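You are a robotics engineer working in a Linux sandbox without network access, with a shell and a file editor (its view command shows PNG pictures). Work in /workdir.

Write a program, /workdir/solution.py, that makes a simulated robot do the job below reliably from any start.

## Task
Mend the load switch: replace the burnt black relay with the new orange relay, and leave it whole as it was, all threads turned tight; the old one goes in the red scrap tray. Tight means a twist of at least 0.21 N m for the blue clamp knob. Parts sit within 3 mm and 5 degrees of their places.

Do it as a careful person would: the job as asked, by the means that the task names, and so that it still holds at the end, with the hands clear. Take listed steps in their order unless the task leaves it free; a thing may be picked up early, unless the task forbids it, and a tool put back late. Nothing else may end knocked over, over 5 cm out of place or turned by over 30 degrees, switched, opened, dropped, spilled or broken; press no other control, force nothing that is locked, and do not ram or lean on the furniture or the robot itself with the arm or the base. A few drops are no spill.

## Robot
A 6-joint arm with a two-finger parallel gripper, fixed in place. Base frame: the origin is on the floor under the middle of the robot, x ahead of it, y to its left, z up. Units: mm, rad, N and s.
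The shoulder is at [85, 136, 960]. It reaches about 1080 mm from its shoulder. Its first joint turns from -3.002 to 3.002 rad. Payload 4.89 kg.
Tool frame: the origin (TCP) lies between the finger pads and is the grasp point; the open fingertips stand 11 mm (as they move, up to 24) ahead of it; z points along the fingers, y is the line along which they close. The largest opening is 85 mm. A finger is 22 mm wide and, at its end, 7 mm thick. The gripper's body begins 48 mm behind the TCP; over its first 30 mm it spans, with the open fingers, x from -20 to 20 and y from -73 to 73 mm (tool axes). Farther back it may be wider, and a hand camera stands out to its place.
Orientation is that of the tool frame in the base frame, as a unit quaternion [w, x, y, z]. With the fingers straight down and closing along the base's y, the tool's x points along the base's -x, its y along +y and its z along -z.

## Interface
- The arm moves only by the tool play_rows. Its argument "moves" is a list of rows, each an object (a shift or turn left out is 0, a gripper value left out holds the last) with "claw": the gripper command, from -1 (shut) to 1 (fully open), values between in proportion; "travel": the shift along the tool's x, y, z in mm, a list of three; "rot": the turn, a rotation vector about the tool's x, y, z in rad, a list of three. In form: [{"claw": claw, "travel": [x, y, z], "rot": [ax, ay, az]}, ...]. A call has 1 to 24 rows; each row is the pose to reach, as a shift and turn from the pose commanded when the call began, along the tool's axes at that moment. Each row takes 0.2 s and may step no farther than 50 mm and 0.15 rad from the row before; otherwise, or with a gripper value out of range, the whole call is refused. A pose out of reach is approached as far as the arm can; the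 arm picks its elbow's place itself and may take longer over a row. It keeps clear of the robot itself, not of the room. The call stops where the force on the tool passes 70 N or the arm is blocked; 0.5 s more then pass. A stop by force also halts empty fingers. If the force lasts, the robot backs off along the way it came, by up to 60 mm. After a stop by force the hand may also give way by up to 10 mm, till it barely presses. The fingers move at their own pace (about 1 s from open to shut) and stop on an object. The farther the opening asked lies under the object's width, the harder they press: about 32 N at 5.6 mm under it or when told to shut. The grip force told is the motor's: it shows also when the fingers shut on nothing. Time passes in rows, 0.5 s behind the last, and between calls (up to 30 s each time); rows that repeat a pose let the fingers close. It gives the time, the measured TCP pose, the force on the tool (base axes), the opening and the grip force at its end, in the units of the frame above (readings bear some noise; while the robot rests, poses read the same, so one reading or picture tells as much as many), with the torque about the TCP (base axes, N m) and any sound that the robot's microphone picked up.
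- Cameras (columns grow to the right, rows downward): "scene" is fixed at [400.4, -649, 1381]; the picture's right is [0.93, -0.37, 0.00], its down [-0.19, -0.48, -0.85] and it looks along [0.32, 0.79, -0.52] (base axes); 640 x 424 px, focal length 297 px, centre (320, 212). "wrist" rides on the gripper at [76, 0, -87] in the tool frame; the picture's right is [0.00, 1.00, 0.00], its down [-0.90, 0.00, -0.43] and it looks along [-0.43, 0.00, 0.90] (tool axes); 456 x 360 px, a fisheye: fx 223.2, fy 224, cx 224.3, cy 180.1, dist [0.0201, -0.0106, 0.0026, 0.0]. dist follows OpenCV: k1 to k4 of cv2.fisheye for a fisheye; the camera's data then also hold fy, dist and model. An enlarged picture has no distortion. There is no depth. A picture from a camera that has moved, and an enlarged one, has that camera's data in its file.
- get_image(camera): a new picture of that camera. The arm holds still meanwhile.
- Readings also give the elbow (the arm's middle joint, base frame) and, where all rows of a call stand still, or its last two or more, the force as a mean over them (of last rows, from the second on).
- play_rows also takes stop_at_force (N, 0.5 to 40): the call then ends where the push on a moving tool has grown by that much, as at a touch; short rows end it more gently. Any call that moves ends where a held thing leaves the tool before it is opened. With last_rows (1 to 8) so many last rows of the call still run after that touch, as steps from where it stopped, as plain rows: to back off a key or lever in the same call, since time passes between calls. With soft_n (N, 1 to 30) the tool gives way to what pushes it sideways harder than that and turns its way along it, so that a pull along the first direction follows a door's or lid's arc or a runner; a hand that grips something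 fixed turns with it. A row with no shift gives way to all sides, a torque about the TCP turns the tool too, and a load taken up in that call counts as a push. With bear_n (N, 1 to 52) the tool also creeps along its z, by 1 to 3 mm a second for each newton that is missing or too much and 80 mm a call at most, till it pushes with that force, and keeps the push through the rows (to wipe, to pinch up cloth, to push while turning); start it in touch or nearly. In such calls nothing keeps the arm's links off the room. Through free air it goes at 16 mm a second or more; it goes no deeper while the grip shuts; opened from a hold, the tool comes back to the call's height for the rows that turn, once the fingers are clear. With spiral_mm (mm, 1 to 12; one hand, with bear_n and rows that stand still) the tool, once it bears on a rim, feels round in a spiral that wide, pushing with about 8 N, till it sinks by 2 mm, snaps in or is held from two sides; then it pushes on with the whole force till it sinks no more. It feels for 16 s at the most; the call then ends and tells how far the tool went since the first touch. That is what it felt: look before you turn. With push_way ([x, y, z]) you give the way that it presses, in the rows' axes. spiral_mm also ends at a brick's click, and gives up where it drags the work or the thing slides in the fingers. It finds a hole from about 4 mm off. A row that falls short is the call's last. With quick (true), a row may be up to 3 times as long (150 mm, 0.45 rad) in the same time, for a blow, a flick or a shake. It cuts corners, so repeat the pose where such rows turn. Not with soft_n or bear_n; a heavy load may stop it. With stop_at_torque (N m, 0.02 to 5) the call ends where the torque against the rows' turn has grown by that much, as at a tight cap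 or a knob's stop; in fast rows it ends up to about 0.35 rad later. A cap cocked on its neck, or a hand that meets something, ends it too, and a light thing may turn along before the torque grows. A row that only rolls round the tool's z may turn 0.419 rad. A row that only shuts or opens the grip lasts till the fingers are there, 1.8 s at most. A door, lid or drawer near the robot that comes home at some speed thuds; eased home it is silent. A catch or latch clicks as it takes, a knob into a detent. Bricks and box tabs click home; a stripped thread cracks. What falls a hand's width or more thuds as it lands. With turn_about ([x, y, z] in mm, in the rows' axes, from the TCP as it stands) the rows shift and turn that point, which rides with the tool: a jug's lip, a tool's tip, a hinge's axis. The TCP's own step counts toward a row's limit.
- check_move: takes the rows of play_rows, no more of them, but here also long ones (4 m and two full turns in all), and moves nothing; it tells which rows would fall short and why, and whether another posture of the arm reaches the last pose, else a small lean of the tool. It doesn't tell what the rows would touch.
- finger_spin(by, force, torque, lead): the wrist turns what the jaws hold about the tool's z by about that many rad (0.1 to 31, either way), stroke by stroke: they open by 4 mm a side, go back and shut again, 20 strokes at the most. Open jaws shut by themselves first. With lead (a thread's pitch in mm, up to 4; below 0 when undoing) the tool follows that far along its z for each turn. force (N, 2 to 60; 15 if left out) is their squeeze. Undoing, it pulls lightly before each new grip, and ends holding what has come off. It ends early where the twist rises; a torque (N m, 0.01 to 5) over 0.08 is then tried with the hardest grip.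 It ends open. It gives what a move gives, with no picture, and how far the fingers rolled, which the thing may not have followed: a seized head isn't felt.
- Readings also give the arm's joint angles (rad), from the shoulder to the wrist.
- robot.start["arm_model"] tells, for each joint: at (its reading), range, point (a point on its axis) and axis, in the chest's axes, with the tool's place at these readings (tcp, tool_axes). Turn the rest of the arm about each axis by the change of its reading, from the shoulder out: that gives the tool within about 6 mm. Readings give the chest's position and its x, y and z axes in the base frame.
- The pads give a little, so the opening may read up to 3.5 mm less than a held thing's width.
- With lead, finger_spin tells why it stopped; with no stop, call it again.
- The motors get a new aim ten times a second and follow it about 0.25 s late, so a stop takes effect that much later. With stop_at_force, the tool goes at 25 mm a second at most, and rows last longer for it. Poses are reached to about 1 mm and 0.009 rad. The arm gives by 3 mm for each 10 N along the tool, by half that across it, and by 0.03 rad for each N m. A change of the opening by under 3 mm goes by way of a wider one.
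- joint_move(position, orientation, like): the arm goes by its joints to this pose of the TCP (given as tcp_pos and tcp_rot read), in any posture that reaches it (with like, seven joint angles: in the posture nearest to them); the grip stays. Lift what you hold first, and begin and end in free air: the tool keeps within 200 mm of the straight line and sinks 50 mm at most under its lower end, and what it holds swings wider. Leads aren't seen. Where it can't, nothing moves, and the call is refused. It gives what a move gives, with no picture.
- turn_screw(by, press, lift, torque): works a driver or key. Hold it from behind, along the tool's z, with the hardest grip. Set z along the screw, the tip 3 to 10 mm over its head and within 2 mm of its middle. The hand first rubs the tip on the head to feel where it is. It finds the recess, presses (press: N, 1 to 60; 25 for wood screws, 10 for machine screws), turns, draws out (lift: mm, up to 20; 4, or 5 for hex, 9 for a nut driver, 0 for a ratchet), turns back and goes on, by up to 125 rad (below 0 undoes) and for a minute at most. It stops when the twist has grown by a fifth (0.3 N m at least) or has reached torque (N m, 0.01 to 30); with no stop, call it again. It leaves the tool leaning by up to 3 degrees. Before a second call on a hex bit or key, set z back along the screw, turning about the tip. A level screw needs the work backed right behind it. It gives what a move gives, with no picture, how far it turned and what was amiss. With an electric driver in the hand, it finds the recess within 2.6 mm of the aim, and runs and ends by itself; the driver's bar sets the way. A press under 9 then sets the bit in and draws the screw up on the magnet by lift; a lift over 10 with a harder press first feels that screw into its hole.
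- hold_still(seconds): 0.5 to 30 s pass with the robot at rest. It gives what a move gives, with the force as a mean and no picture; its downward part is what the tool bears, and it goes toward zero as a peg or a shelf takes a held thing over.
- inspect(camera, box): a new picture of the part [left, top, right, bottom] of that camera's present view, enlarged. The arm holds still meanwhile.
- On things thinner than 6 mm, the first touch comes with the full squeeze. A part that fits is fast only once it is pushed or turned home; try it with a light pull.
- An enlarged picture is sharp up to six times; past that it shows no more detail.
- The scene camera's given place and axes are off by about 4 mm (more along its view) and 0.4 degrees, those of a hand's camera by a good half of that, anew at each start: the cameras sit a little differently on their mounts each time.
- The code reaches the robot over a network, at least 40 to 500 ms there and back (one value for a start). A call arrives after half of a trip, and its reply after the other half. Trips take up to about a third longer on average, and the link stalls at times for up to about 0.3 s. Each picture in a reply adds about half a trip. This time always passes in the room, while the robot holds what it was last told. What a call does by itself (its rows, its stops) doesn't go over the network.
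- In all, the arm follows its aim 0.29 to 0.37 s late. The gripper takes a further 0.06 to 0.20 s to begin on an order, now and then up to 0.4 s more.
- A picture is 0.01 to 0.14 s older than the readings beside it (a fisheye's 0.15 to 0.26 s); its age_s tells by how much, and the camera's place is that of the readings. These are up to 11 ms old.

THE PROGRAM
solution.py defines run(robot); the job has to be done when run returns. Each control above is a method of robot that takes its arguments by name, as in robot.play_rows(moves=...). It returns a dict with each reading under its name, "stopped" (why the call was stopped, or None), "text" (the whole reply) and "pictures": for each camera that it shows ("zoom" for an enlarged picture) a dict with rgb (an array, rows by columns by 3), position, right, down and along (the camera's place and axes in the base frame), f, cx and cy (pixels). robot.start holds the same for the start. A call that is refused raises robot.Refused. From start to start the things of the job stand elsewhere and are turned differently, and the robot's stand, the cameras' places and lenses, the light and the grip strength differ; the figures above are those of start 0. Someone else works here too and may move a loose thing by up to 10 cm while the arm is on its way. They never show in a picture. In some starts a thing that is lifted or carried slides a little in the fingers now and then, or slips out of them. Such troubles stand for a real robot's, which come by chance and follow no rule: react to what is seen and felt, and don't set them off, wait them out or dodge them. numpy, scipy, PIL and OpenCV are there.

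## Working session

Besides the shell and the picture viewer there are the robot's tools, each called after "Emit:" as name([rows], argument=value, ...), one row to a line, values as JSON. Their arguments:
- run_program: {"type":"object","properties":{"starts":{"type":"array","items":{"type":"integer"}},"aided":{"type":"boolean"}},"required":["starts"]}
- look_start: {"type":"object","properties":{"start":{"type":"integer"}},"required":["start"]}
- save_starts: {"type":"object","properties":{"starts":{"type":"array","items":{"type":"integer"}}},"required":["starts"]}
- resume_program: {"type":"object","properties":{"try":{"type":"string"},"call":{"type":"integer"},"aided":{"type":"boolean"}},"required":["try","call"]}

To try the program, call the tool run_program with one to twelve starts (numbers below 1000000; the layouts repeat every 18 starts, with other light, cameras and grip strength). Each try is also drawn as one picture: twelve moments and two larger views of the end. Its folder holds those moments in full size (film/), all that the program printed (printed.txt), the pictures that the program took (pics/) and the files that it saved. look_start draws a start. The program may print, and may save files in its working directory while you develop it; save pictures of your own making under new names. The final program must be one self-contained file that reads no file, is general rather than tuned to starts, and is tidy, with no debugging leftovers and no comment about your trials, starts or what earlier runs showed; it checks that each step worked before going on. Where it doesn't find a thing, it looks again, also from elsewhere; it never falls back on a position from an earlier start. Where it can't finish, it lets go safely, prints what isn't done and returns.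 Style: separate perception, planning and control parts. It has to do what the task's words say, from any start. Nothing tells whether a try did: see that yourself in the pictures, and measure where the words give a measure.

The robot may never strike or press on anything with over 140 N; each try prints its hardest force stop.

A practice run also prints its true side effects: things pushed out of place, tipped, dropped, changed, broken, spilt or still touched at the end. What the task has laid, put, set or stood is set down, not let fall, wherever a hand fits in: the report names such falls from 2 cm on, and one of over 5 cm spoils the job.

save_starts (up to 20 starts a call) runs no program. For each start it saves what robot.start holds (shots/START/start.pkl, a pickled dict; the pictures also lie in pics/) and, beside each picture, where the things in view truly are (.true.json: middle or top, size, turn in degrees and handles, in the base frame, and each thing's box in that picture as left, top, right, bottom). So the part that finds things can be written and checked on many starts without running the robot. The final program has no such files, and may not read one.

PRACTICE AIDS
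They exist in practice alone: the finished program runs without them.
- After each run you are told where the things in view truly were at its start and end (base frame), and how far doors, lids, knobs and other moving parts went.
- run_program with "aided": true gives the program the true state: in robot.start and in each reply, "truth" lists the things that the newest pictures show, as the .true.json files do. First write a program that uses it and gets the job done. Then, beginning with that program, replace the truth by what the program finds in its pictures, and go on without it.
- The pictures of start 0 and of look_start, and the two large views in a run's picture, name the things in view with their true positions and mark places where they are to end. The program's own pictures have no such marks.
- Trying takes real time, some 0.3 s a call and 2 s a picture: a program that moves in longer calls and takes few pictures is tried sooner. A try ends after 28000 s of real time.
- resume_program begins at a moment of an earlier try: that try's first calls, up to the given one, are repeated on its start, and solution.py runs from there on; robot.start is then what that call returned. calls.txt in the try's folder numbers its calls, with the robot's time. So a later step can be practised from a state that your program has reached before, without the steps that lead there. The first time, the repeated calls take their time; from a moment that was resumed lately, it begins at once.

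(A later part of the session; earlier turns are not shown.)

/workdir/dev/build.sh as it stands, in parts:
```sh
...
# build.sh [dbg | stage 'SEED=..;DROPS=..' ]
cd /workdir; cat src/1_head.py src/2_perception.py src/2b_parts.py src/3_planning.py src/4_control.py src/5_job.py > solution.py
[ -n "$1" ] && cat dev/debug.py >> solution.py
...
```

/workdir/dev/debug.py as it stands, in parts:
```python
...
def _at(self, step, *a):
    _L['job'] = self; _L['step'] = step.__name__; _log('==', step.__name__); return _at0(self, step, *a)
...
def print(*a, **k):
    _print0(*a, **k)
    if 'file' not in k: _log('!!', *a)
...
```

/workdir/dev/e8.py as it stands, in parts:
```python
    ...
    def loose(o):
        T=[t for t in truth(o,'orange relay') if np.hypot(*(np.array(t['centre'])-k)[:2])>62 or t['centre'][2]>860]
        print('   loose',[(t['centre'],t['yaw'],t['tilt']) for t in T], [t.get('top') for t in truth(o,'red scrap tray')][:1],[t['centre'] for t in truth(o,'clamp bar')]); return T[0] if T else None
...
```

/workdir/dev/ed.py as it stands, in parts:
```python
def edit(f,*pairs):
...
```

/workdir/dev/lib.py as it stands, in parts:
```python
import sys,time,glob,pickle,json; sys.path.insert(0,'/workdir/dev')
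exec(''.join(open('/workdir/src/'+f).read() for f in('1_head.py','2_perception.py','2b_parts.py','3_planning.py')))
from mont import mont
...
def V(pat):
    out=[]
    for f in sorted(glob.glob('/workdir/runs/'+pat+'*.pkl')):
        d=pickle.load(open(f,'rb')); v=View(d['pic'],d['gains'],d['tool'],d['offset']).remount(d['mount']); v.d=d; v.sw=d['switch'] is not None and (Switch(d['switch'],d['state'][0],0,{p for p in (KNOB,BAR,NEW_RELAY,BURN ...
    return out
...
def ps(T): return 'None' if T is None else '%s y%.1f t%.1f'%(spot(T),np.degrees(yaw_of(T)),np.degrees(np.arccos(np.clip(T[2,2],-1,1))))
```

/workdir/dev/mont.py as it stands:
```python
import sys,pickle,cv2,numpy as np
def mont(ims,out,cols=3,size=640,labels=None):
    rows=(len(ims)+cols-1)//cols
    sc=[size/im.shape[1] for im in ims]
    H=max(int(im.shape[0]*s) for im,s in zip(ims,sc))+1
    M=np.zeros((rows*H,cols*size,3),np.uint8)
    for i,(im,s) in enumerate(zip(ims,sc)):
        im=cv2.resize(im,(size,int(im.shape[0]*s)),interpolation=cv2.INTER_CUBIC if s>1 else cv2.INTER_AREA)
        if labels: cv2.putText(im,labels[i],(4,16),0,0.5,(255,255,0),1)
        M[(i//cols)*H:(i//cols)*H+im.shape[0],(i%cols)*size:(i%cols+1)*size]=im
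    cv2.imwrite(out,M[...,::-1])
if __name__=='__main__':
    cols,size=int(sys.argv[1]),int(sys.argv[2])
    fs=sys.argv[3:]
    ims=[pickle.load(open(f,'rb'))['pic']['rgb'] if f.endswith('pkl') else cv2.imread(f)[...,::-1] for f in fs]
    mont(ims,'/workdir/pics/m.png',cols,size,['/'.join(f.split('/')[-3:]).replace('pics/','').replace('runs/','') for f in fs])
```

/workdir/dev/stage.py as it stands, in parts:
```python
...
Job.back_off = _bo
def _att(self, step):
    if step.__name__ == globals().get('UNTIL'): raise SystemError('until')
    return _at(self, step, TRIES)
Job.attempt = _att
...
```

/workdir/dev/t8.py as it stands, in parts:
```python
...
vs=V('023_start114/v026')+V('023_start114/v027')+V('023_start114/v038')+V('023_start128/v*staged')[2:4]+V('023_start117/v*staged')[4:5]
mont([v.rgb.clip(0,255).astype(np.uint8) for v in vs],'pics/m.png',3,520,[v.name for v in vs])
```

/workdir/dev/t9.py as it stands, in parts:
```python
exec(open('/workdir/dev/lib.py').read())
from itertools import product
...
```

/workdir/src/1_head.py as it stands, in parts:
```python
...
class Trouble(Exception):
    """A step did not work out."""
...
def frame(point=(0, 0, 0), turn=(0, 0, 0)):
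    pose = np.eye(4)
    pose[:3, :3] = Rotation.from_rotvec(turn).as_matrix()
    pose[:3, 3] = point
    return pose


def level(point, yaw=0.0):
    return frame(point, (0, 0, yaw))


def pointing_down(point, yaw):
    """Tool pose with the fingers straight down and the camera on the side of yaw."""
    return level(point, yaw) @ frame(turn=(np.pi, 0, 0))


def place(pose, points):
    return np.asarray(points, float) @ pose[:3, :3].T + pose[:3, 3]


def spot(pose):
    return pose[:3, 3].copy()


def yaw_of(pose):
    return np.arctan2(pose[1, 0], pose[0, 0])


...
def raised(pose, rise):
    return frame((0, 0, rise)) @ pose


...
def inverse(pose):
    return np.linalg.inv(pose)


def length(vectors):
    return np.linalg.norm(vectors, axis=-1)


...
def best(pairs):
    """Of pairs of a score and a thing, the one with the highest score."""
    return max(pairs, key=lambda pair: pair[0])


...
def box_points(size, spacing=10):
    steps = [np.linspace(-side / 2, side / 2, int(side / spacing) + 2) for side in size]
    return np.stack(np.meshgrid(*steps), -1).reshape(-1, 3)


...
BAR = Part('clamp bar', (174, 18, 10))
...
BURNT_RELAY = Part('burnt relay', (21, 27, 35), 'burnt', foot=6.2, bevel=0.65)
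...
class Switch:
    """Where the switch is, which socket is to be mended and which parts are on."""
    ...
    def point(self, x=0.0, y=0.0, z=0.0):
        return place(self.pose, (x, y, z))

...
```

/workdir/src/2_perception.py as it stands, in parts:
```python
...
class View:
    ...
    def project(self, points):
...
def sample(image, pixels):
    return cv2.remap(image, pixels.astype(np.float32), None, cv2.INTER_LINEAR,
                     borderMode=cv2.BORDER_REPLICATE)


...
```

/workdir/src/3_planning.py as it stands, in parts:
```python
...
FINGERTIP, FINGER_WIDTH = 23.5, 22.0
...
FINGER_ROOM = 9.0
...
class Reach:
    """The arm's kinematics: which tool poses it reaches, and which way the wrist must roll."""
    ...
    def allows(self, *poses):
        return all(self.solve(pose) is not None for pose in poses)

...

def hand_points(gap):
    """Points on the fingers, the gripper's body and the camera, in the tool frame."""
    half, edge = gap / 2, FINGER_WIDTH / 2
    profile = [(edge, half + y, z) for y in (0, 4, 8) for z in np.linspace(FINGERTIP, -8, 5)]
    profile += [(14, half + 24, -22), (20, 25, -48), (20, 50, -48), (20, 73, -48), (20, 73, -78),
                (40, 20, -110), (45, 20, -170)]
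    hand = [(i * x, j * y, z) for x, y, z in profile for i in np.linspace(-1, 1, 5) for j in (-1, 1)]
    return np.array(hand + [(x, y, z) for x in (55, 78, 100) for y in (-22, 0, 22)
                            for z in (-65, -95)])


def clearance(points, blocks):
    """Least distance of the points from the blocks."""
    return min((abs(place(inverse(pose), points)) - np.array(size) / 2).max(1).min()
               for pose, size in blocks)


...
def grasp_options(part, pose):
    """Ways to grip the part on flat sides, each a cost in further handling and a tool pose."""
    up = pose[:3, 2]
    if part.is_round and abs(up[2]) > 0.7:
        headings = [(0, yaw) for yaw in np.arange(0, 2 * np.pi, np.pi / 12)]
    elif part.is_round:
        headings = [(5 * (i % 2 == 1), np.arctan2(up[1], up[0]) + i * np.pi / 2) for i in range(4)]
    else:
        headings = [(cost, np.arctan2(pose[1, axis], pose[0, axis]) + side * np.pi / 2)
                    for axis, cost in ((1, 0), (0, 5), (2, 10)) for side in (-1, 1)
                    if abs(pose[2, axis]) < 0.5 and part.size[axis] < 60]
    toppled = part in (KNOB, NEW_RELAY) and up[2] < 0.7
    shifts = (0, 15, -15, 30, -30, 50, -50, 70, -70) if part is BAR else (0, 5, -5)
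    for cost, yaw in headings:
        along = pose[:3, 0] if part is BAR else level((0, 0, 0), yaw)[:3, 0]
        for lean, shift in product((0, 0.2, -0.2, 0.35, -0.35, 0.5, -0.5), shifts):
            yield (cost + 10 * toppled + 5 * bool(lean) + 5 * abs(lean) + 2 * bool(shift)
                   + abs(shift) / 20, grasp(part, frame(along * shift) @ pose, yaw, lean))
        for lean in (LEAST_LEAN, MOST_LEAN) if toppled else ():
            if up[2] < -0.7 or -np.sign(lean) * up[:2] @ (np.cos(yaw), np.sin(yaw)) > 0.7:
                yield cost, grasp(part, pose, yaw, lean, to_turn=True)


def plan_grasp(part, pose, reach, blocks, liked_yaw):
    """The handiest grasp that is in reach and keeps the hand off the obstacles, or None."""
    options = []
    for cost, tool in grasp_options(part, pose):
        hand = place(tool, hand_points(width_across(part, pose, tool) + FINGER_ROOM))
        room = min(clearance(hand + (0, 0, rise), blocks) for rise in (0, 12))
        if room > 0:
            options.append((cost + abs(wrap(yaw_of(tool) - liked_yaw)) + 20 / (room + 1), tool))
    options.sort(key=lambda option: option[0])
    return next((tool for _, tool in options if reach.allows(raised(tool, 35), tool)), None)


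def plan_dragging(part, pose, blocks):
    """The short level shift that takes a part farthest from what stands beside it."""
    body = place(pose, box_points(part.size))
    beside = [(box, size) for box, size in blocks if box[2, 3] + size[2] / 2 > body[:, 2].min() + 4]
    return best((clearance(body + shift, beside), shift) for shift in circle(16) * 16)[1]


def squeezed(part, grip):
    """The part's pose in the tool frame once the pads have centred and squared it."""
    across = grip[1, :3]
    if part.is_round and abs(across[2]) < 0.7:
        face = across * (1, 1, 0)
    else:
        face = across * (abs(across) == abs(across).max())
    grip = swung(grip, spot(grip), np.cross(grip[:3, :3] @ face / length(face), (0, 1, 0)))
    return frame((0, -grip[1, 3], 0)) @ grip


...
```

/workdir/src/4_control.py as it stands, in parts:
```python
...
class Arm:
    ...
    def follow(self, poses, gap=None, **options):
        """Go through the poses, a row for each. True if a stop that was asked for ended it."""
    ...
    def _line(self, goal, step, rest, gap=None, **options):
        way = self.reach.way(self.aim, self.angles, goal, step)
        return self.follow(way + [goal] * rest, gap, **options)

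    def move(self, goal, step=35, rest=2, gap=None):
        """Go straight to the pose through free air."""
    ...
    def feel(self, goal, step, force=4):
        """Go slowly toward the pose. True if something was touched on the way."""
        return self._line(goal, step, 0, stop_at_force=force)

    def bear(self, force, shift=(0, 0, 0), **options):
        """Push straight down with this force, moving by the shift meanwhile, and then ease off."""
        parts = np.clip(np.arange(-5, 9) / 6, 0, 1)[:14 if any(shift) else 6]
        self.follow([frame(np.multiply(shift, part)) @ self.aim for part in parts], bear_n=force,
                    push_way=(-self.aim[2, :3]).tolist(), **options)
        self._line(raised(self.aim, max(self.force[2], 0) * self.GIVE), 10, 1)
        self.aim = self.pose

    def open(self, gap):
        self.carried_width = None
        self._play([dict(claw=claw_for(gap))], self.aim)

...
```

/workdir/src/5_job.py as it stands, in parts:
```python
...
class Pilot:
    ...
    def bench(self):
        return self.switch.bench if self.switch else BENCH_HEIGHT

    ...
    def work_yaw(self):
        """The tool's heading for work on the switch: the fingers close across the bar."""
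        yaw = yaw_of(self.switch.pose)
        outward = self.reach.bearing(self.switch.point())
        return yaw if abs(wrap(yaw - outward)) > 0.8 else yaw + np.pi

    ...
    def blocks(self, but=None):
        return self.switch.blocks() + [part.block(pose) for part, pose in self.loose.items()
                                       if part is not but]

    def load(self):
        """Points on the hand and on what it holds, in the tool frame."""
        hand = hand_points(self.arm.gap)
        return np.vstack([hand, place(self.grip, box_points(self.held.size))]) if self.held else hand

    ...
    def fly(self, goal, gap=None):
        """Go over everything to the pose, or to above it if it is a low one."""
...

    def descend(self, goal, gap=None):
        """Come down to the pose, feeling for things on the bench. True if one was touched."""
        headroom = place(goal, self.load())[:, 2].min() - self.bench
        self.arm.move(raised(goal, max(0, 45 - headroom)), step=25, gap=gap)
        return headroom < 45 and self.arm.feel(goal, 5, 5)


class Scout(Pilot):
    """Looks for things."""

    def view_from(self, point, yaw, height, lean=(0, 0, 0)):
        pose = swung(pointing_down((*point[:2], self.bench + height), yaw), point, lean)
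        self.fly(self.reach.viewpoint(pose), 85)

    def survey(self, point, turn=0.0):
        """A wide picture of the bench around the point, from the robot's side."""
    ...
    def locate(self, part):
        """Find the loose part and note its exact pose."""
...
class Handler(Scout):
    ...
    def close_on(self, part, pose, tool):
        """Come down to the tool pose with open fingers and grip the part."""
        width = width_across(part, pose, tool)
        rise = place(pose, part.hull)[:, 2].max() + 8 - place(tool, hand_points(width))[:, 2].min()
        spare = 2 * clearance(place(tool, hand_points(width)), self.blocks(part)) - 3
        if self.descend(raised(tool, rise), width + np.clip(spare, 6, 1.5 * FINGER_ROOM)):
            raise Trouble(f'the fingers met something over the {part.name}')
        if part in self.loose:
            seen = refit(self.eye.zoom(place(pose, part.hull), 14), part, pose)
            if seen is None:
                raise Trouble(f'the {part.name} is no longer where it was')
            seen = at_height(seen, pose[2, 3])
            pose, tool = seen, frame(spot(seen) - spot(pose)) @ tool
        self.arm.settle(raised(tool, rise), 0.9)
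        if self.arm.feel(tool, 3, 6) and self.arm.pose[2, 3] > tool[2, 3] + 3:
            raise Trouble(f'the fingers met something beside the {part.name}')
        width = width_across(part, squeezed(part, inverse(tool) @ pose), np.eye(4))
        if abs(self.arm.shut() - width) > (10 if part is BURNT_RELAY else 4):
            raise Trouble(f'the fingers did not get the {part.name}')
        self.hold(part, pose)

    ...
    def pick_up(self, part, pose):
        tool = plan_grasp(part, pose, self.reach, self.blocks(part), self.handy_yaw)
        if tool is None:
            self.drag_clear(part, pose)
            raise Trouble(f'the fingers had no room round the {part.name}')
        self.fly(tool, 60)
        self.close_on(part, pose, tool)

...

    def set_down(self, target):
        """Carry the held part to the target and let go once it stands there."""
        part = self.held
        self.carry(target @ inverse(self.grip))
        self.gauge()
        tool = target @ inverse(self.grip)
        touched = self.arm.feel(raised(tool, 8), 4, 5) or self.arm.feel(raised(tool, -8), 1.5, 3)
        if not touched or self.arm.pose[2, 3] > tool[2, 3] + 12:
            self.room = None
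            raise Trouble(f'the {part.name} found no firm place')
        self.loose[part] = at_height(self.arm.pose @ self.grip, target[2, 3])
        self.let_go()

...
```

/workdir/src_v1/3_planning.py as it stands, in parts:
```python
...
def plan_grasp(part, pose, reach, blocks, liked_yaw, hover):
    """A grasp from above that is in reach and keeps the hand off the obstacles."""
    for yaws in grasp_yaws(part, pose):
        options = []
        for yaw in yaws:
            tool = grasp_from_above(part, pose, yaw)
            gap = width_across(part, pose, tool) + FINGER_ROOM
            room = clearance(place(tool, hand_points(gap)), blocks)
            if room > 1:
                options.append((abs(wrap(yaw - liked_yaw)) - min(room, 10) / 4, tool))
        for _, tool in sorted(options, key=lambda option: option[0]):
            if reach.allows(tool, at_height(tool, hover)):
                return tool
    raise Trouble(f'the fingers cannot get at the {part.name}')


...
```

Emit:
run_program(starts=[114,128,117,109], aided=true)

```text
start 114: the program ran to its end; ended at 484 s after 223 calls; force stops 0; side effects: none; picture: runs/024_start114/film.png
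truly, at the start (base frame, mm): clamp bar middle [633.0, 520.0, 874.0], turned -45.0 degrees; orange relay middle [593.0, 559.0, 852.0], turned -45.0 degrees; orange relay middle [617.0, 536.0, 852.0], turned -45.0 degrees; orange relay middle [485.0, 555.0, 817.0], turned 93.0 degrees; orange relay middle [672.0, 480.0, 852.0], turned -45.0 degrees; blue clamp knob middle [633.0, 520.0, 887.0], turned -45.0 degrees; burnt black relay middle [649.0, 503.0, 852.0], turned -45.0 degrees; red scrap tray top [795.0, 357.0, 804.0], turned -45.0 degrees
truly, at the end (base frame, mm): clamp bar middle [621.0, 508.0, 839.0], turned -46.0 degrees; orange relay middle [599.0, 566.0, 852.0], turned -46.0 degrees; orange relay middle [622.0, 542.0, 852.0], turned -46.0 degrees; orange relay middle [485.0, 555.0, 817.0], turned 93.0 degrees; orange relay middle [677.0, 485.0, 852.0], turned -46.0 degrees; blue clamp knob middle [651.0, 365.0, 808.0], turned 23.0 degrees; burnt black relay middle [654.0, 509.0, 852.0], turned -46.0 degrees; red scrap tray top [795.0, 357.0, 804.0], turned -45.0 degrees; load switch middle [638.0, 526.0, 845.0], turned -46.0 degrees; spare radio module with the yellow sticker middle [681.0, 660.0, 807.0], turned -48.0 degrees; red scrap tray middle [795.0, 357.0, 805.0], turned -45.0 degrees; blue spares tray middle [477.0, 675.0, 805.0], turned -45.0 degrees; spare radio module with the orange sticker middle [716.0, 691.0, 807.0], turned -44.0 degrees; black module tray middle [714.0, 693.0, 804.0], turned -45.0 degrees; coin cell tester middle [827.0, 573.0, 811.0], turned -45.0 degrees; spare radio module with the blue sticker middle [752.0, 722.0, 807.0], turned -40.0 degrees
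truly, parts that move: tester contact arm turns from -40 (shut) to 0 (open) degrees: -40 at the start, -40 to -40 on the way, -40 at the end
remove bar: the part slipped out of the fingers
DROP clamp bar [([0.0, -40.0, 39.0], 1.0, 0)]
remove bar: the part slipped out of the fingers
DROP clamp bar [([-7.0, -78.0, 5.0], 0.0, 0)]
remove bar: the part slipped out of the fingers
DROP clamp bar [([0.0, -35.0, 39.0], 1.0, 180)]
remove bar: the fingers had no room round the clamp bar
remove bar: the fingers had no room round the clamp bar
remove bar: the fingers had no room round the clamp bar
remove bar: the fingertips did not find the clamp bar
remove bar: the fingers had no room round the clamp bar
remove bar: the fingertips did not find the clamp bar
remove bar: the fingers had no room round the clamp bar
remove bar: the fingers had no room round the clamp bar
remove bar: the fingers had no room round the clamp bar
Traceback (most recent call last):
  File "solution.py", line 1880, in run
    try: _run0(robot)
         ~~~~~^^^^^^^
  File "solution.py", line 1811, in run
    Job(robot).mend()
    ~~~~~~~~~~~~~~~^^
  File "solution.py", line 1801, in mend
    can_go_on = self.attempt(self.free_hand, 3) and step == self.scrap_burnt_relay
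                ~~~~~~~~~~~~^^^^^^^^^^^^^^^^^^^
TypeError: _att() takes 2 positional arguments but 3 were given

END t 483.7 calls 223 pics 43

start 128: the program ran to its end; ended at 408 s after 203 calls; force stops 0; side effects: ls relay is still touched; picture: runs/024_start128/film.png
truly, at the start (base frame, mm): clamp bar middle [668.0, 485.0, 874.0], turned -45.0 degrees; orange relay middle [628.0, 524.0, 852.0], turned -45.0 degrees; orange relay middle [652.0, 501.0, 852.0], turned -45.0 degrees; orange relay middle [458.0, 575.0, 817.0], turned 54.0 degrees; orange relay middle [708.0, 445.0, 852.0], turned -45.0 degrees; blue clamp knob middle [668.0, 485.0, 887.0], turned -45.0 degrees; burnt black relay middle [684.0, 468.0, 852.0], turned -45.0 degrees; red scrap tray top [831.0, 322.0, 804.0], turned -45.0 degrees; red scrap tray middle [831.0, 322.0, 805.0], turned -45.0 degrees
truly, at the end (base frame, mm): clamp bar middle [641.0, 460.0, 839.0], turned -46.0 degrees; orange relay middle [628.0, 524.0, 852.0], turned -45.0 degrees; orange relay middle [651.0, 501.0, 852.0], turned -46.0 degrees; orange relay middle [458.0, 575.0, 817.0], turned 54.0 degrees; orange relay middle [708.0, 445.0, 852.0], turned -45.0 degrees; blue clamp knob middle [684.0, 331.0, 808.0], turned 28.0 degrees; burnt black relay middle [684.0, 468.0, 852.0], turned -45.0 degrees; red scrap tray top [831.0, 322.0, 804.0], turned -45.0 degrees; load switch middle [668.0, 485.0, 845.0], turned -45.0 degrees; spare radio module with the yellow sticker middle [716.0, 625.0, 807.0], turned -48.0 degrees; blue spares tray middle [512.0, 640.0, 805.0], turned -45.0 degrees; spare radio module with the orange sticker middle [751.0, 656.0, 807.0], turned -44.0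 degrees; black module tray middle [749.0, 658.0, 804.0], turned -45.0 degrees; tester contact arm middle [852.0, 561.0, 834.0], turned to -40.0 degrees (shut -40.0, open 0.0); coin cell tester middle [862.0, 538.0, 811.0], turned -45.0 degrees; red scrap tray middle [831.0, 322.0, 805.0], turned -45.0 degrees
truly, parts that move: tester contact arm turns from -40 (shut) to 0 (open) degrees: -40 at the start, -40 to -40 on the way, -40 at the end
remove bar: the part slipped out of the fingers
DROP clamp bar [([-1.0, -37.0, 38.0], -1.0, 0)]
remove bar: the fingers met something beside the clamp bar
remove bar: the fingers met something beside the clamp bar
remove bar: the fingers met something beside the clamp bar
remove bar: the fingers met something beside the clamp bar
remove bar: the fingers met something beside the clamp bar
remove bar: the fingers met something beside the clamp bar
remove bar: the fingers met something beside the clamp bar
remove bar: the fingers met something beside the clamp bar
remove bar: the fingers met something beside the clamp bar
remove bar: the fingers met something beside the clamp bar
remove bar: the fingers met something beside the clamp bar
Traceback (most recent call last):
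  File "solution.py", line 1880, in run
    try: _run0(robot)
         ~~~~~^^^^^^^
  File "solution.py", line 1811, in run
    Job(robot).mend()
    ~~~~~~~~~~~~~~~^^
  File "solution.py", line 1801, in mend
    can_go_on = self.attempt(self.free_hand, 3) and step == self.scrap_burnt_relay
                ~~~~~~~~~~~~^^^^^^^^^^^^^^^^^^^
TypeError: _att() takes 2 positional arguments but 3 were given

END t 408.0 calls 203 pics 36

start 117: the program ran to its end; ended at 570 s after 263 calls; force stops 0; side effects: ls box is still touched; picture: runs/024_start117/film.png
truly, at the start (base frame, mm): clamp bar middle [527.0, 626.0, 874.0], turned -45.0 degrees; orange relay middle [487.0, 665.0, 852.0], turned -45.0 degrees; orange relay middle [511.0, 642.0, 852.0], turned -45.0 degrees; orange relay middle [388.0, 620.0, 817.0], turned -115.0 degrees; orange relay middle [566.0, 586.0, 852.0], turned -45.0 degrees; blue clamp knob middle [527.0, 626.0, 887.0], turned -45.0 degrees; burnt black relay middle [543.0, 610.0, 852.0], turned -45.0 degrees; red scrap tray top [689.0, 463.0, 804.0], turned -45.0 degrees; load switch middle [527.0, 626.0, 845.0], turned -45.0 degrees; red scrap tray middle [689.0, 463.0, 805.0], turned -45.0 degrees
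truly, at the end (base frame, mm): clamp bar middle [510.0, 608.0, 839.0], turned -45.0 degrees; orange relay middle [487.0, 665.0, 852.0], turned -45.0 degrees; orange relay middle [511.0, 642.0, 852.0], turned -45.0 degrees; orange relay middle [388.0, 620.0, 817.0], turned -115.0 degrees; orange relay middle [566.0, 586.0, 852.0], turned -45.0 degrees; blue clamp knob middle [576.0, 426.0, 808.0], turned 1.0 degrees; burnt black relay middle [543.0, 610.0, 852.0], turned -45.0 degrees; red scrap tray top [689.0, 463.0, 804.0], turned -45.0 degrees; load switch middle [527.0, 626.0, 845.0], turned -45.0 degrees; spare radio module with the yellow sticker middle [575.0, 766.0, 807.0], turned -48.0 degrees; blue spares tray middle [371.0, 781.0, 805.0], turned -45.0 degrees; red scrap tray middle [689.0, 463.0, 805.0], turned -45.0 degrees; spare radio module with the orange sticker middle [610.0, 797.0, 807.0], turned -44.0 degrees; black module tray middle [608.0, 799.0, 804.0], turned -45.0 degrees; coin cell tester middle [721.0, 679.0, 811.0], turned -45.0 degrees; spare radio module with the blue sticker middle [646.0, 828.0, 807.0], turned -40.0 degrees
truly, parts that move: tester contact arm turns from -40 (shut) to 0 (open) degrees: -40 at the start, -40 to -40 on the way, -40 at the end
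remove bar: the part slipped out of the fingers
DROP clamp bar [([37.0, -108.0, 5.0], -3.0, 0)]
remove bar: the part slipped out of the fingers
DROP clamp bar [([37.0, -109.0, 5.0], -3.0, 0)]
remove bar: the part slipped out of the fingers
DROP clamp bar [([0.0, -42.0, 39.0], -1.0, 0)]
remove bar: the fingers met something beside the clamp bar
remove bar: the fingers met something beside the clamp bar
remove bar: the fingers met something beside the clamp bar
remove bar: the fingers met something beside the clamp bar
remove bar: the part slipped out of the fingers
DROP clamp bar [([21.0, -82.0, 5.0], 0.0, 0)]
remove bar: the part slipped out of the fingers
DROP clamp bar [([0.0, -32.0, 39.0], 0.0, 180)]
remove bar: the fingers had no room round the clamp bar
remove bar: the fingers had no room round the clamp bar
remove bar: the fingers had no room round the clamp bar
Traceback (most recent call last):
  File "solution.py", line 1880, in run
    try: _run0(robot)
         ~~~~~^^^^^^^
  File "solution.py", line 1811, in run
    Job(robot).mend()
    ~~~~~~~~~~~~~~~^^
  File "solution.py", line 1801, in mend
    can_go_on = self.attempt(self.free_hand, 3) and step == self.scrap_burnt_relay
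                ~~~~~~~~~~~~^^^^^^^^^^^^^^^^^^^
TypeError: _att() takes 2 positional arguments but 3 were given

END t 569.8 calls 263 pics 56

start 109: the program ran to its end; ended at 404 s after 185 calls; force stops 0; side effects: ls box is still touched; picture: runs/024_start109/film.png
truly, at the start (base frame, mm): clamp bar middle [633.0, 520.0, 874.0], turned -45.0 degrees; orange relay middle [593.0, 560.0, 852.0], turned -45.0 degrees; orange relay middle [616.0, 536.0, 852.0], turned -45.0 degrees; orange relay middle [378.0, 621.0, 817.0], turned -122.0 degrees; orange relay middle [672.0, 480.0, 852.0], turned -45.0 degrees; blue clamp knob middle [633.0, 520.0, 887.0], turned -45.0 degrees; burnt black relay middle [649.0, 504.0, 852.0], turned -45.0 degrees; red scrap tray top [795.0, 357.0, 804.0], turned -45.0 degrees
truly, at the end (base frame, mm): clamp bar middle [617.0, 506.0, 839.0], turned -46.0 degrees; orange relay middle [596.0, 564.0, 853.0], turned -46.0 degrees; orange relay middle [619.0, 540.0, 852.0], turned -46.0 degrees; orange relay middle [378.0, 621.0, 817.0], turned -122.0 degrees; orange relay middle [675.0, 483.0, 852.0], turned -46.0 degrees; blue clamp knob middle [649.0, 367.0, 808.0], turned 23.0 degrees; burnt black relay middle [652.0, 507.0, 852.0], turned -46.0 degrees; red scrap tray top [795.0, 357.0, 804.0], turned -45.0 degrees; load switch middle [635.0, 524.0, 845.0], turned -46.0 degrees; spare radio module with the yellow sticker middle [681.0, 660.0, 807.0], turned -48.0 degrees; blue spares tray middle [477.0, 675.0, 805.0], turned -45.0 degrees; red scrap tray middle [795.0, 357.0, 805.0], turned -45.0 degrees; spare radio module with the orange sticker middle [716.0, 691.0, 807.0], turned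 -44.0 degrees; black module tray middle [714.0, 693.0, 804.0], turned -45.0 degrees; coin cell tester middle [827.0, 573.0, 811.0], turned -45.0 degrees; spare radio module with the blue sticker middle [751.0, 722.0, 807.0], turned -40.0 degrees
truly, parts that move: tester contact arm turns from -40 (shut) to 0 (open) degrees: -40 at the start, -40 to -40 on the way, -40 at the end; START key slides from 0 (shut) to 2 (open) mm: -0 at the start, -0 to -0 on the way, -0 at the end
remove bar: the part slipped out of the fingers
DROP clamp bar [([-0.0, -36.0, 39.0], 2.0, 180)]
remove bar: the arm fell short of its aim
remove bar: the arm fell short of its aim
remove bar: the fingers met something beside the clamp bar
remove bar: the fingers had no room round the clamp bar
remove bar: the fingers had no room round the clamp bar
remove bar: the fingers had no room round the clamp bar
remove bar: the fingertips did not find the clamp bar
remove bar: the fingers had no room round the clamp bar
remove bar: the fingers did not get the clamp bar
remove bar: the fingers had no room round the clamp bar
remove bar: the fingers had no room round the clamp bar
Traceback (most recent call last):
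  File "solution.py", line 1880, in run
    try: _run0(robot)
         ~~~~~^^^^^^^
  File "solution.py", line 1811, in run
    Job(robot).mend()
    ~~~~~~~~~~~~~~~^^
  File "solution.py", line 1801, in mend
    can_go_on = self.attempt(self.free_hand, 3) and step == self.scrap_burnt_relay
                ~~~~~~~~~~~~^^^^^^^^^^^^^^^^^^^
TypeError: _att() takes 2 positional arguments but 3 were given

END t 404.1 calls 185 pics 30
```

```bash
cd /workdir; for s in 128 114; do echo "#### $s"; n=$(grep -n 'DROP' runs/024_start$s/log.txt | tail -1 | cut -d: -f1); tail -n +$n runs/024_start$s/log.txt | grep -v 'view_from\|fly>move' | head -34 | cut -c1-230; done; echo '#### 109'; grep -B3 'fell short' runs/024_start109/log.txt | cut -c1-300
```

```text
#### 128
!! DROP clamp bar [([-1.0, -37.0, 38.0], -1.0, 0)]
v012_staged []
v013_staged []
v014_survey []
    fit_bar [640.8 458.1 839.2] y-46.0 t0.0
v015_look_at [('clamp b', [641.0, 460.0, 839.0], -46.0, 0), ('orange ', [652.0, 501.0, 852.0], -45.0, 0), ('burnt b', [684.0, 468.0, 852.0], -45.0, 0)]
    fit_bar [641.4 459.6 839.2] y-46.0 t0.0
  c84  203.5 descend>move n5 [ -7.9 -36.   77.9] y-47 e [-0.3 -0.6 -0.7] F [-1.2  0.3  0.7] M-0.01 g 24.4   
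v016_close_on [('clamp b', [641.0, 460.0, 839.0], -46.0, 0), ('orange ', [652.0, 501.0, 852.0], -45.0, 0)]
    fit_bar [641.  459.7 839.3] y-46.0 t0.0
    refit [641.  459.7 839.3] y-46.0 t0.0
  c86  205.4 close_on>settle n3 [ -7.8 -36.9  77. ] y-47 e [-0.4  0.2  0.3] F [ 0.1 -1.1  0.2] M-0.02 g 24.4   
  c87  206.8 close_on>settle n3 [ -6.9 -36.9  77.1] y-47 e [0.5 0.2 0.7] F [ 0.2 -0.2  0.3] M0.00 g 24.4   
  c88  208.8 close_on>feel n6 [ -6.5 -36.6  69.9] y-47 e [ 5.  -0.1 -6.9] F [-0.5 -1.   1.6] M-0.06 g 24.4 pop stopped in row 6: TOUCH 
!! remove bar: the fingers met something beside the clamp bar
  c89  210.0 back_off>open n1 [ -7.5 -36.7  70.2] y-46 e [-0.7  0.2 -0.7] F [-0.1 -0.5  0.2] M-0.01 g 30.3   
  c90  211.7 back_off>move n4 [ -6.5 -37.2 131.1] y-46 e [-0.   0.6  0.1] F [ 0.2 -0.1 -0.5] M0.02 g 30.3   
v017_look_at [('clamp b', [641.0, 460.0, 839.0], -46.0, 0), ('orange ', [652.0, 501.0, 853.0], -45.0, 0), ('burnt b', [684.0, 468.0, 852.0], -45.0, 0)]
    fit_bar [641.2 459.5 839.1] y-46.0 t0.0
  c96  221.5 descend>move n5 [ -7.4 -35.3  78.2] y-45 e [ 0.4 -1.3 -0.8] F [-0.3  1.  -0.1] M0.02 g 24.3   
v018_close_on [('clamp b', [641.0, 460.0, 839.0], -46.0, 0), ('orange ', [652.0, 501.0, 853.0], -45.0, 0)]
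    fit_bar [641.3 459.7 839.8] y-46.0 t0.0
    refit [641.3 459.7 839.8] y-46.0 t0.0
  c98  223.5 close_on>settle n3 [ -7.3 -36.2  77.1] y-45 e [-0.  -0.2  0.3] F [0.  0.1 0.7] M-0.02 g 24.3   
  c99  225.0 close_on>settle n3 [ -8.7 -37.2  77.4] y-45 e [-1.   0.7 -0.6] F [ 0.6  0.4 -0.5] M0.02 g 24.3   
  c100  226.8 close_on>feel n6 [ -5.8 -37.1  71.1] y-46 e [ 6.2  0.6 -7.8] F [ 1.8 -2.1 -0.7] M-0.05 g 24.3 snap stopped in row 5: TOUCH 
!! remove bar: the fingers met something beside the clamp bar
  c101  228.0 back_off>open n1 [ -6.1 -38.1  71.3] y-46 e [-0.1  1.  -0.3] F [ 1.8 -5.8  1.1] M-0.11 g 30.0   
  c102  229.6 back_off>move n3 [ -8.7 -38.4 130.6] y-46 e [-2.7  1.4 -1. ] F [ 0.  -0.4 -0.6] M-0.01 g 30.3   
v019_look_at [('clamp b', [641.0, 460.0, 839.0], -46.0, 0), ('orange ', [652.0, 501.0, 852.0], -45.0, 0), ('burnt b', [684.0, 468.0, 852.0], -45.0, 0)]
    fit_bar [641.2 459.5 839.1] y-46.0 t0.0
  c110  251.2 descend>move n5 [ -7.  -34.5  77.7] y-46 e [ 0.5 -2.2 -0.2] F [ 0.1  0.2 -0.6] M-0.02 g 24.4   
v020_close_on [('clamp b', [641.0, 460.0, 839.0], -46.0, 0), ('orange ', [652.0, 501.0, 852.0], -45.0, 0)]
    fit_bar [641.1 459.7 839.6] y-46.0 t0.0
#### 114
!! DROP clamp bar [([0.0, -35.0, 39.0], 1.0, 180)]
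v025_staged []
v026_staged []
v027_survey []
    fit_bar [607.7 493.7 839. ] y-44.4 t0.0
v028_look_at [('clamp b', [608.0, 495.0, 839.0], -44.0, 180), ('orange ', [617.0, 536.0, 852.0], -45.0, 0), ('burnt b', [649.0, 503.0, 852.0], -45.0, 0)]
    fit_bar [607.9 494.5 838.7] y-44.5 t0.0
  c132  294.8 descend>move n5 [  0.4 -40.1  74.8] y-45 e [0.1 1.  0.2] F [0.5 0.3 0. ] M-0.02 g 0.0   
  c133  297.3 drag_clear>feel n13 [  0.3 -40.2  67.6] y-45 e [ -0.    1.2 -10.6] F [0.8 0.  1. ] M0.02 g 0.0  stopped in row 9: TOUCH 
  c134  300.9 drag_clear>bear n14 [  0.  -56.   58.7] y-45 e [-0.3 -0.2  8.9] F [-0.4 -0.1 -0.7] M-0.01 g 0.0   ['mean force: [-0.08, -0.07, -0.14]', "joints allow a turn about the tool's z of: [4.712, -1.222]"]
  c135  302.1 drag_clear>bear n2 [  0.  -56.2  58.6] y-45 e [0.  0.1 0.1] F [0.2 0.5 1.2] M0.01 g 0.0   
!! remove bar: the fingers had no room round the clamp bar
  c136  303.6 back_off>open n1 [ -0.1 -57.   58.9] y-45 e [-0.1  0.8 -0.3] F [-1.4 -2.   0.5] M0.01 g 29.8   
  c137  305.2 back_off>move n4 [ -1.2 -56.7 126.7] y-45 e [-1.2  0.5  1.8] F [-0.1 -0.7  0.6] M0.01 g 29.8   
v029_look_at [('clamp b', [615.0, 502.0, 839.0], -45.0, 180)]
    fit_bar [604.1 487.7 831.9] y-44.8 t1.1
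  c141  311.7 descend>move n5 [  1.2 -46.8  70.1] y-45 e [-1.3  0.3 -0.3] F [ 0.2  0.  -0.3] M0.00 g 0.0   
  c142  314.6 drag_clear>feel n13 [  3.2 -46.5  57.7] y-45 e [ 0.7  0.  -5.9] F [0.8 1.3 0.1] M-0.02 g 0.0  stopped in row 11: TOUCH 
  c143  318.2 drag_clear>bear n14 [  2.9 -62.5  51.2] y-45 e [-0.3 -0.   6.5] F [-0.7 -1.5  1. ] M-0.02 g 0.0   ['mean force: [-0.22, -0.09, 0.28]', "joints allow a turn about the tool's z of: [4.887, -1.222]"]
  c144  319.4 drag_clear>bear n2 [  3.2 -62.3  52.1] y-45 e [ 0.3 -0.1 -0.5] F [-0.4 -0.8 -0.4] M-0.03 g 0.0   
!! remove bar: the fingers had no room round the clamp bar
  c145  320.9 back_off>open n1 [  3.  -64.   50.8] y-45 e [-0.2  1.6  1.3] F [-3.5 -2.9 -1.7] M-0.06 g 30.4   
  c146  322.5 back_off>move n4 [  0.9 -61.5 126. ] y-45 e [-2.3 -0.9  2.5] F [-0.5  0.8 -0.3] M-0.02 g 30.3   
v030_look_at [('clamp b', [615.0, 502.0, 839.0], -45.0, 180)]
    fit_bar None
v031_survey []
    fit_bar [614.9 500.9 839.1] y-44.9 t0.0
v032_look_at [('clamp b', [615.0, 502.0, 839.0], -45.0, 180), ('orange ', [617.0, 536.0, 852.0], -45.0, 0), ('burnt b', [649.0, 503.0, 852.0], -45.0, 0)]
    fit_bar [615.3 501.7 839.2] y-45.0 t0.0
  c155  344.6 descend>move n5 [  2.2 -30.4  76.5] y-45 e [ 1.7  1.7 -1. ] F [-0.4  0.9 -0.2] M-0.02 g 0.1   
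  c156  346.6 drag_clear>feel n13 [ -0.8 -27.3  70. ] y-45 e [ -1.3  -1.4 -12.5] F [-0.8 -0.5  1.1] M0.00 g 0.1  stopped in row 7: TOUCH 
  c157  350.2 drag_clear>bear n14 [ -0.5 -43.5  63.1] y-45 e [0.3 0.3 6.9] F [0.2 0.  0.6] M-0.01 g 0.1   ['mean force: [0.16, -0.31, -0.03]', "joints allow a turn about the tool's z of: [4.712, -1.222]"]
  c158  351.4 drag_clear>bear n2 [ -1.3 -43.8  63.1] y-45 e [-0.8  0.3  0.3] F [0.2 0.2 0.4] M-0.01 g 0.1   
!! remove bar: the fingers had no room round the clamp bar
#### 109
  c86  198.0 fly>move n4 [-47.7 -37.6 129.2] y-43 e [ 3.   0.2 -0.7] F [0.4 0.6 0.3] M0.00 g 60.6   
  c87  199.8 descend>move n5 [-51.6 -34.4  86.2] y-43 e [ -0.9  -3.1 -11.3] F [ 0.5 -2.8 22.5] M-0.02 g 24.8   
  c88  201.4 descend>move n4 [-51.4 -36.   85.8] y-43 e [ -0.7  -1.5 -10.9] F [-4.1 -1.9 43.9] M-0.13 g 24.8   
!! remove bar: the arm fell short of its aim
  c89  203.7 back_off>open n1 [-51.4 -32.6  83.9] y-43 e [ 0.1 -3.3  2. ] F [ 6.6  9.6 37. ] M0.03 g 35.0   
  c90  205.1 back_off>move n3 [-53.1 -40.1 108.3] y-43 e [-2.   8.  20.7] F [ 0.4  0.  -0.5] M0.02 g 30.5   
!! remove bar: the arm fell short of its aim
```

```bash
cd /workdir; cat > /tmp/t.py <<'E'
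exec(open('/workdir/dev/lib.py').read())
ims=[]
for v in V('024_start128/v016')+V('024_start109/v014')[:1]:
    print(v.d['gap'])
    y,z=np.meshgrid(np.arange(-10,75,.125),np.arange(-45,30,.125))
    im=sample(v.rgb,v.project(place(v.tool,np.stack([y*0+11,y,z],-1))))
    im=(np.sqrt(im.clip(0,255)/255)*330).clip(0,255).astype(np.uint8)
    for k in range(-10,75,10): cv2.line(im,((k+10)*8,0),((k+10)*8,600),(0,255,0),1); cv2.putText(im,str(k),((k+10)*8,12),0,.4,(255,255,0))
    for k in range(-40,30,10): cv2.line(im,(0,(k+45)*8),(680,(k+45)*8),(0,255,0),1); cv2.putText(im,str(k),(0,(k+45)*8),0,.4,(255,255,0))
    ims.append(im)
mont(ims,'pics/m.png',2,680)
E
python3 /tmp/t.py; grep -A8 'close_on>shut' runs/021_start128/log.txt | sed -n 1,14p | cut -c1-170
```

```text
24.4
85.4
  c62  152.3 close_on>shut n2 [ 0.2  0.  95.2] y-45 e [ 0.2 -0.  -0.7] F [ 0.5  0.6 -0.2] M0.01 g 18.0   
  c63  155.0 feel>follow n9 [ -0.1  -0.6 120.5] y-45 e [-0.1  0.6 -1. ] F [ 0.1  1.1 -1.1] M0.00 g 18.0   
  c64  162.4 carry>follow n17 [-23.4 -96.2  45.6] y-45 e [0.5 0.1 0.7] F [ 0.  -0.2 -0.8] M0.01 g 18.0   
v011_gauge [('clamp b', [583.0, 434.0, 825.0], -45.0, 0)]
    fit_held ('[-0.1  0.  21.2] y-0.1 t179.6', '->', '[-0.2 -0.1 21. ] y0.1 t179.1', 'world', '[583.  434.  825.4] y-45.4 t0.5')
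  c66  164.5 feel>follow n4 [-24.  -95.7  34.5] y-45 e [-0.4 -0.5 -0.5] F [-1.  -0.1 -1.2] M0.03 g 18.0   
  c67  167.0 feel>follow n11 [-22.6 -96.4  26.2] y-45 e [ 0.8  0.2 -8.2] F [0.1 0.2 0.9] M0.00 g 18.0  stopped in row 9: TOUCH 
  c68  168.5 let_go>open n1 [-22.8 -97.4  26.4] y-45 e [-0.1  1.  -0.2] F [-0.3 -0.1 -0.1] M0.00 g 29.7   
== scrap_burnt_relay
--
  c77  183.4 close_on>shut n2 [22.2 -0.1 70.8] y-45 e [-0.8  0.1  0.2] F [-1.8 -1.8  0.6] M0.02 g 27.4   
  c78  185.9 feel>follow n8 [22.4  0.6 85.2] y-45 e [-0.6 -0.6  0.8] F [ 0.4 -0.2  0.3] M-0.03 g 26.9 pop  
  c79  195.2 carry>follow n24 [143.8 -30.6  55.3] y-45 e [-0.4 -0.2  1.6] F [ 0.9  0.1 -1.3] M-0.02 g 26.9   
  c80  199.6 carry>follow n12 [222.2   0.2  54.8] y-45 e [-1.8 -0.4  2. ] F [1.2 0.2 0.2] M0.01 g 26.9   
```

View /workdir/pics/m.png

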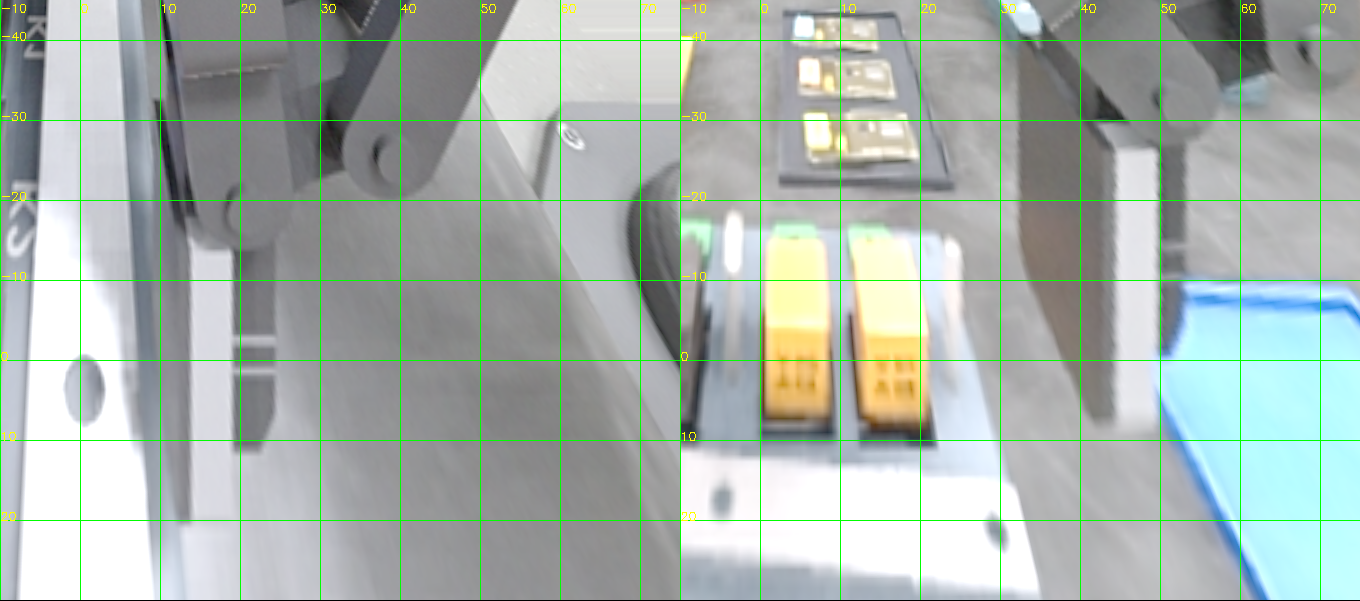

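```bash
cd /workdir; cat > /tmp/e.py <<'E'
exec(open('/workdir/dev/ed.py').read())
edit('3_planning.py',
('def hand_points','def clearance'),'''def hand_points(gap):
    """Points on the fingers, the gripper's body and the camera, in the tool frame."""
    finger = [(FINGER_WIDTH / 2, y, z) for y in (0, 7.5) for z in np.linspace(FINGERTIP, -8, 5)]
    finger += [(8, 13.5, 16), (8, 13.5, 8), (8, 15, 0), (8, 19, -7), (10, 24, -14), (19, 6, -15),
               (19, 13, -15), (13, 29, -20), (13, 35, -22), (13, 38, -35)]
    body = [(20, 25, -48), (20, 50, -48), (20, 73, -48), (20, 73, -78), (40, 20, -110),
            (45, 20, -170)]
    profile = np.vstack([np.add(finger, (0, gap / 2, 0)), body])
    camera = list(product((55, 78, 100), (-22, 0, 22), (-65, -95)))
    return np.vstack([profile * (x, y, 1) for x in np.linspace(-1, 1, 5) for y in (-1, 1)] + [camera])


''',
"        if room > 0:","        if room > 1:",
"30, -30, 50, -50, 70, -70)","30, -30, 50, -50, 65, -65, 76, -76)",
('def plan_dragging','def squeezed'),'''def plan_push(bar, reach, blocks):
    """Start and end for the shut fingers that push a hemmed-in bar lengthwise out of its corner."""
    beside = [(pose, size) for pose, size in blocks if pose[2, 3] + size[2] / 2 > bar[2, 3]]
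    pushes = [(-np.inf, None)]
    for way, side in product((-1, 1), repeat=2):
        tools = [pointing_down(place(bar, (way * x, side * 4, FINGERTIP - 2.5)),
                               yaw_of(bar) + side * np.pi / 2) for x in np.linspace(-108, -48, 7)]
        pushed = place(bar, box_points(BAR.size) + (way * 50, 0, 0))
        hand = np.vstack([place(tool, hand_points(0)) for tool in tools])
        if reach.allows(raised(tools[0], 35), tools[0], tools[-1]):
            pushes.append((min(clearance(hand, beside), 3) + min(clearance(pushed, beside), 0)
                           + length(pushed.mean(0) - spot(blocks[0][0])) / 50, tools[::6]))
    return best(pushes)[1]


''')
edit('4_control.py',
('    def bear(self','        self._line(raised(self.aim, max'),'''    def bear(self, force, **options):
        """Push straight down with this force, and then ease off."""
        self.follow([self.aim] * 6, bear_n=force, push_way=(-self.aim[2, :3]).tolist(), **options)
''')
edit('5_job.py',
('    def descend','class Scout'),'''    def descend(self, goal):
        """Come down to the pose, feeling for things on the bench. True if one was touched."""
        headroom = place(goal, self.load())[:, 2].min() - self.bench
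        self.arm.move(raised(goal, max(0, 45 - headroom)), step=25)
        return headroom < 45 and self.arm.feel(goal, 5, 5)


''',
"        if self.descend(raised(tool, rise), width + np.clip(spare, 6, 1.5 * FINGER_ROOM)):\n",
"        self.arm.open(width + np.clip(spare, 6, 1.5 * FINGER_ROOM))\n        if self.descend(raised(tool, rise)):\n",
("        if tool is None:\n            self.drag_clear","    def set_down"),'''        if tool is None and part is BAR:
            self.push_bar_out()
            return self.pick_up(part, self.locate(part))
        if tool is None:
            raise Trouble(f'the fingers cannot get at the {part.name}')
        self.fly(tool, 60)
        self.close_on(part, pose, tool)

    def push_bar_out(self):
        push = plan_push(self.loose[BAR], self.reach, self.blocks(BAR))
        if push is None:
            raise Trouble('the fingers cannot get at the clamp bar')
        start, end = push
        self.fly(start)
        self.arm.open(0)
        if self.descend(raised(start, 12)) or self.arm.feel(start, 3) or self.arm.feel(end, 5, 5):
            raise Trouble('the clamp bar cannot be pushed clear of the switch')
        self.arm.feel(frame((spot(start) - spot(end)) / 15) @ end, 4)
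        self.loose[BAR] = frame((spot(end) - spot(start)) * 0.8) @ self.loose[BAR]

''',
'''            self.push_bar_out()
            return self.pick_up(part, self.locate(part))
''','''            self.push_bar_out()
            pose = self.locate(part)
            tool = plan_grasp(part, pose, self.reach, self.blocks(part), self.handy_yaw)
''')
s=open('/workdir/dev/stage.py').read().replace("def _att(self, step):","def _att(self, step, n=None):").replace("return _at(self, step, TRIES)","return _at(self, step, n or TRIES)"); open('/workdir/dev/stage.py','w').write(s)
E
python3 /tmp/e.py; cat > /tmp/t.py <<'E'
exec(open('/workdir/dev/lib.py').read())
st=pickle.load(open('/workdir/runs/024_start114/states.bin','rb')); R=Reach(st['start'])
s=list(st['states'].values())[-1]; sw=Switch(s['pose'],None,0,{BURNT_RELAY})
for u,v,z,yaw in [(0,-43,39,0),(0,-40,39,0),(0,-36,39,.03),(0,-32,39,0),(0,-25,39,0),(-7,-68,5,0),(5,-62,5,0),(0,-75,5,0),(0,-80,5,0),(0,0,74,0),(0,0,74,.7),(0,-10,74,0.1)]:
    T=sw.pose@level((u,v,z),yaw); t0=time.time()
    g=plan_grasp(BAR,T,R,sw.blocks(),-np.pi/2)
    p=plan_push(T,R,sw.blocks()) if g is None else None
    print((u,v,z,yaw), g is not None and (ps(inverse(sw.pose)@g)), p and [ps(inverse(sw.pose)@q) for q in p], '%.2f'%(time.time()-t0))
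    if p:
        T=frame((spot(p[1])-spot(p[0]))*.8)@T; g=plan_grasp(BAR,T,R,sw.blocks(),-np.pi/2); print('    then',g is not None and ps(inverse(sw.pose)@g))
E
python3 /tmp/t.py
```

```text
(0, -43, 39, 0) False ['[-108.  -47.   60.] y-90.0 t180.0', '[-48. -47.  60.] y-90.0 t180.0'] 0.15
    then [124.  -43.   59.5] y0.0 t180.0
(0, -40, 39, 0) False ['[108. -44.  60.] y-90.0 t180.0', '[ 48. -44.  60.] y-90.0 t180.0'] 0.15
    then [-124.   -40.    59.5] y0.0 t180.0
(0, -36, 39, 0.03) False ['[108.07 -36.76  60.  ] y-88.3 t180.0', '[ 48.1  -38.56  60.  ] y-88.3 t180.0'] 0.14
    then [-123.94  -39.72   59.5 ] y1.7 t180.0
(0, -32, 39, 0) False ['[108. -36.  60.] y-90.0 t180.0', '[ 48. -36.  60.] y-90.0 t180.0'] 0.15
    then [-124.   -32.    59.5] y0.0 t180.0
(0, -25, 39, 0) False ['[108. -29.  60.] y-90.0 t180.0', '[ 48. -29.  60.] y-90.0 t180.0'] 0.15
    then [-124.   -25.    59.5] y0.0 t180.0
(-7, -68, 5, 0) False ['[101. -72.  26.] y-90.0 t180.0', '[ 41. -72.  26.] y-90.0 t180.0'] 0.15
    then [-131.   -68.    25.5] y0.0 t180.0
(5, -62, 5, 0) False ['[-103.  -66.   26.] y-90.0 t180.0', '[-43. -66.  26.] y-90.0 t180.0'] 0.15
    then [129.  -62.   25.5] y0.0 t180.0
(0, -75, 5, 0) False ['[-108.  -79.   26.] y-90.0 t180.0', '[-48. -79.  26.] y-90.0 t180.0'] 0.15
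    then [124.  -75.   25.5] y0.0 t180.0
(0, -80, 5, 0) False ['[-108.  -84.   26.] y-90.0 t180.0', '[-48. -84.  26.] y-90.0 t180.0'] 0.15
    then [124.  -80.   25.5] y0.0 t180.0
(0, 0, 74, 0) [ 0.   0.  94.5] y0.0 t180.0 None 0.13
(0, 0, 74, 0.7) [ 0.   0.  94.5] y40.1 t180.0 None 0.13
(0, -10, 74, 0.1) [-14.93 -11.5   94.5 ] y5.7 t180.0 None 0.14
```

```bash
cd /workdir; cat > /tmp/e.py <<'E'
exec(open('/workdir/dev/ed.py').read())
edit('3_planning.py',"abs(shift) / 20,","abs(shift) / 8,","def plan_push(bar, reach, blocks):","def plan_push(bar, switch, reach, blocks):","spot(blocks[0][0])","switch.point()")
edit('5_job.py',"plan_push(self.loose[BAR], self.reach","plan_push(self.loose[BAR], self.switch, self.reach")
E
python3 /tmp/e.py; dev/build.sh stage "DROPS=dict(remove_bar=4); P_DROP=1.2; LOOP=True; TRIES=10; UNTIL='pull_burnt_relay'; SEED=0"
```

```text
1946 solution.py
```

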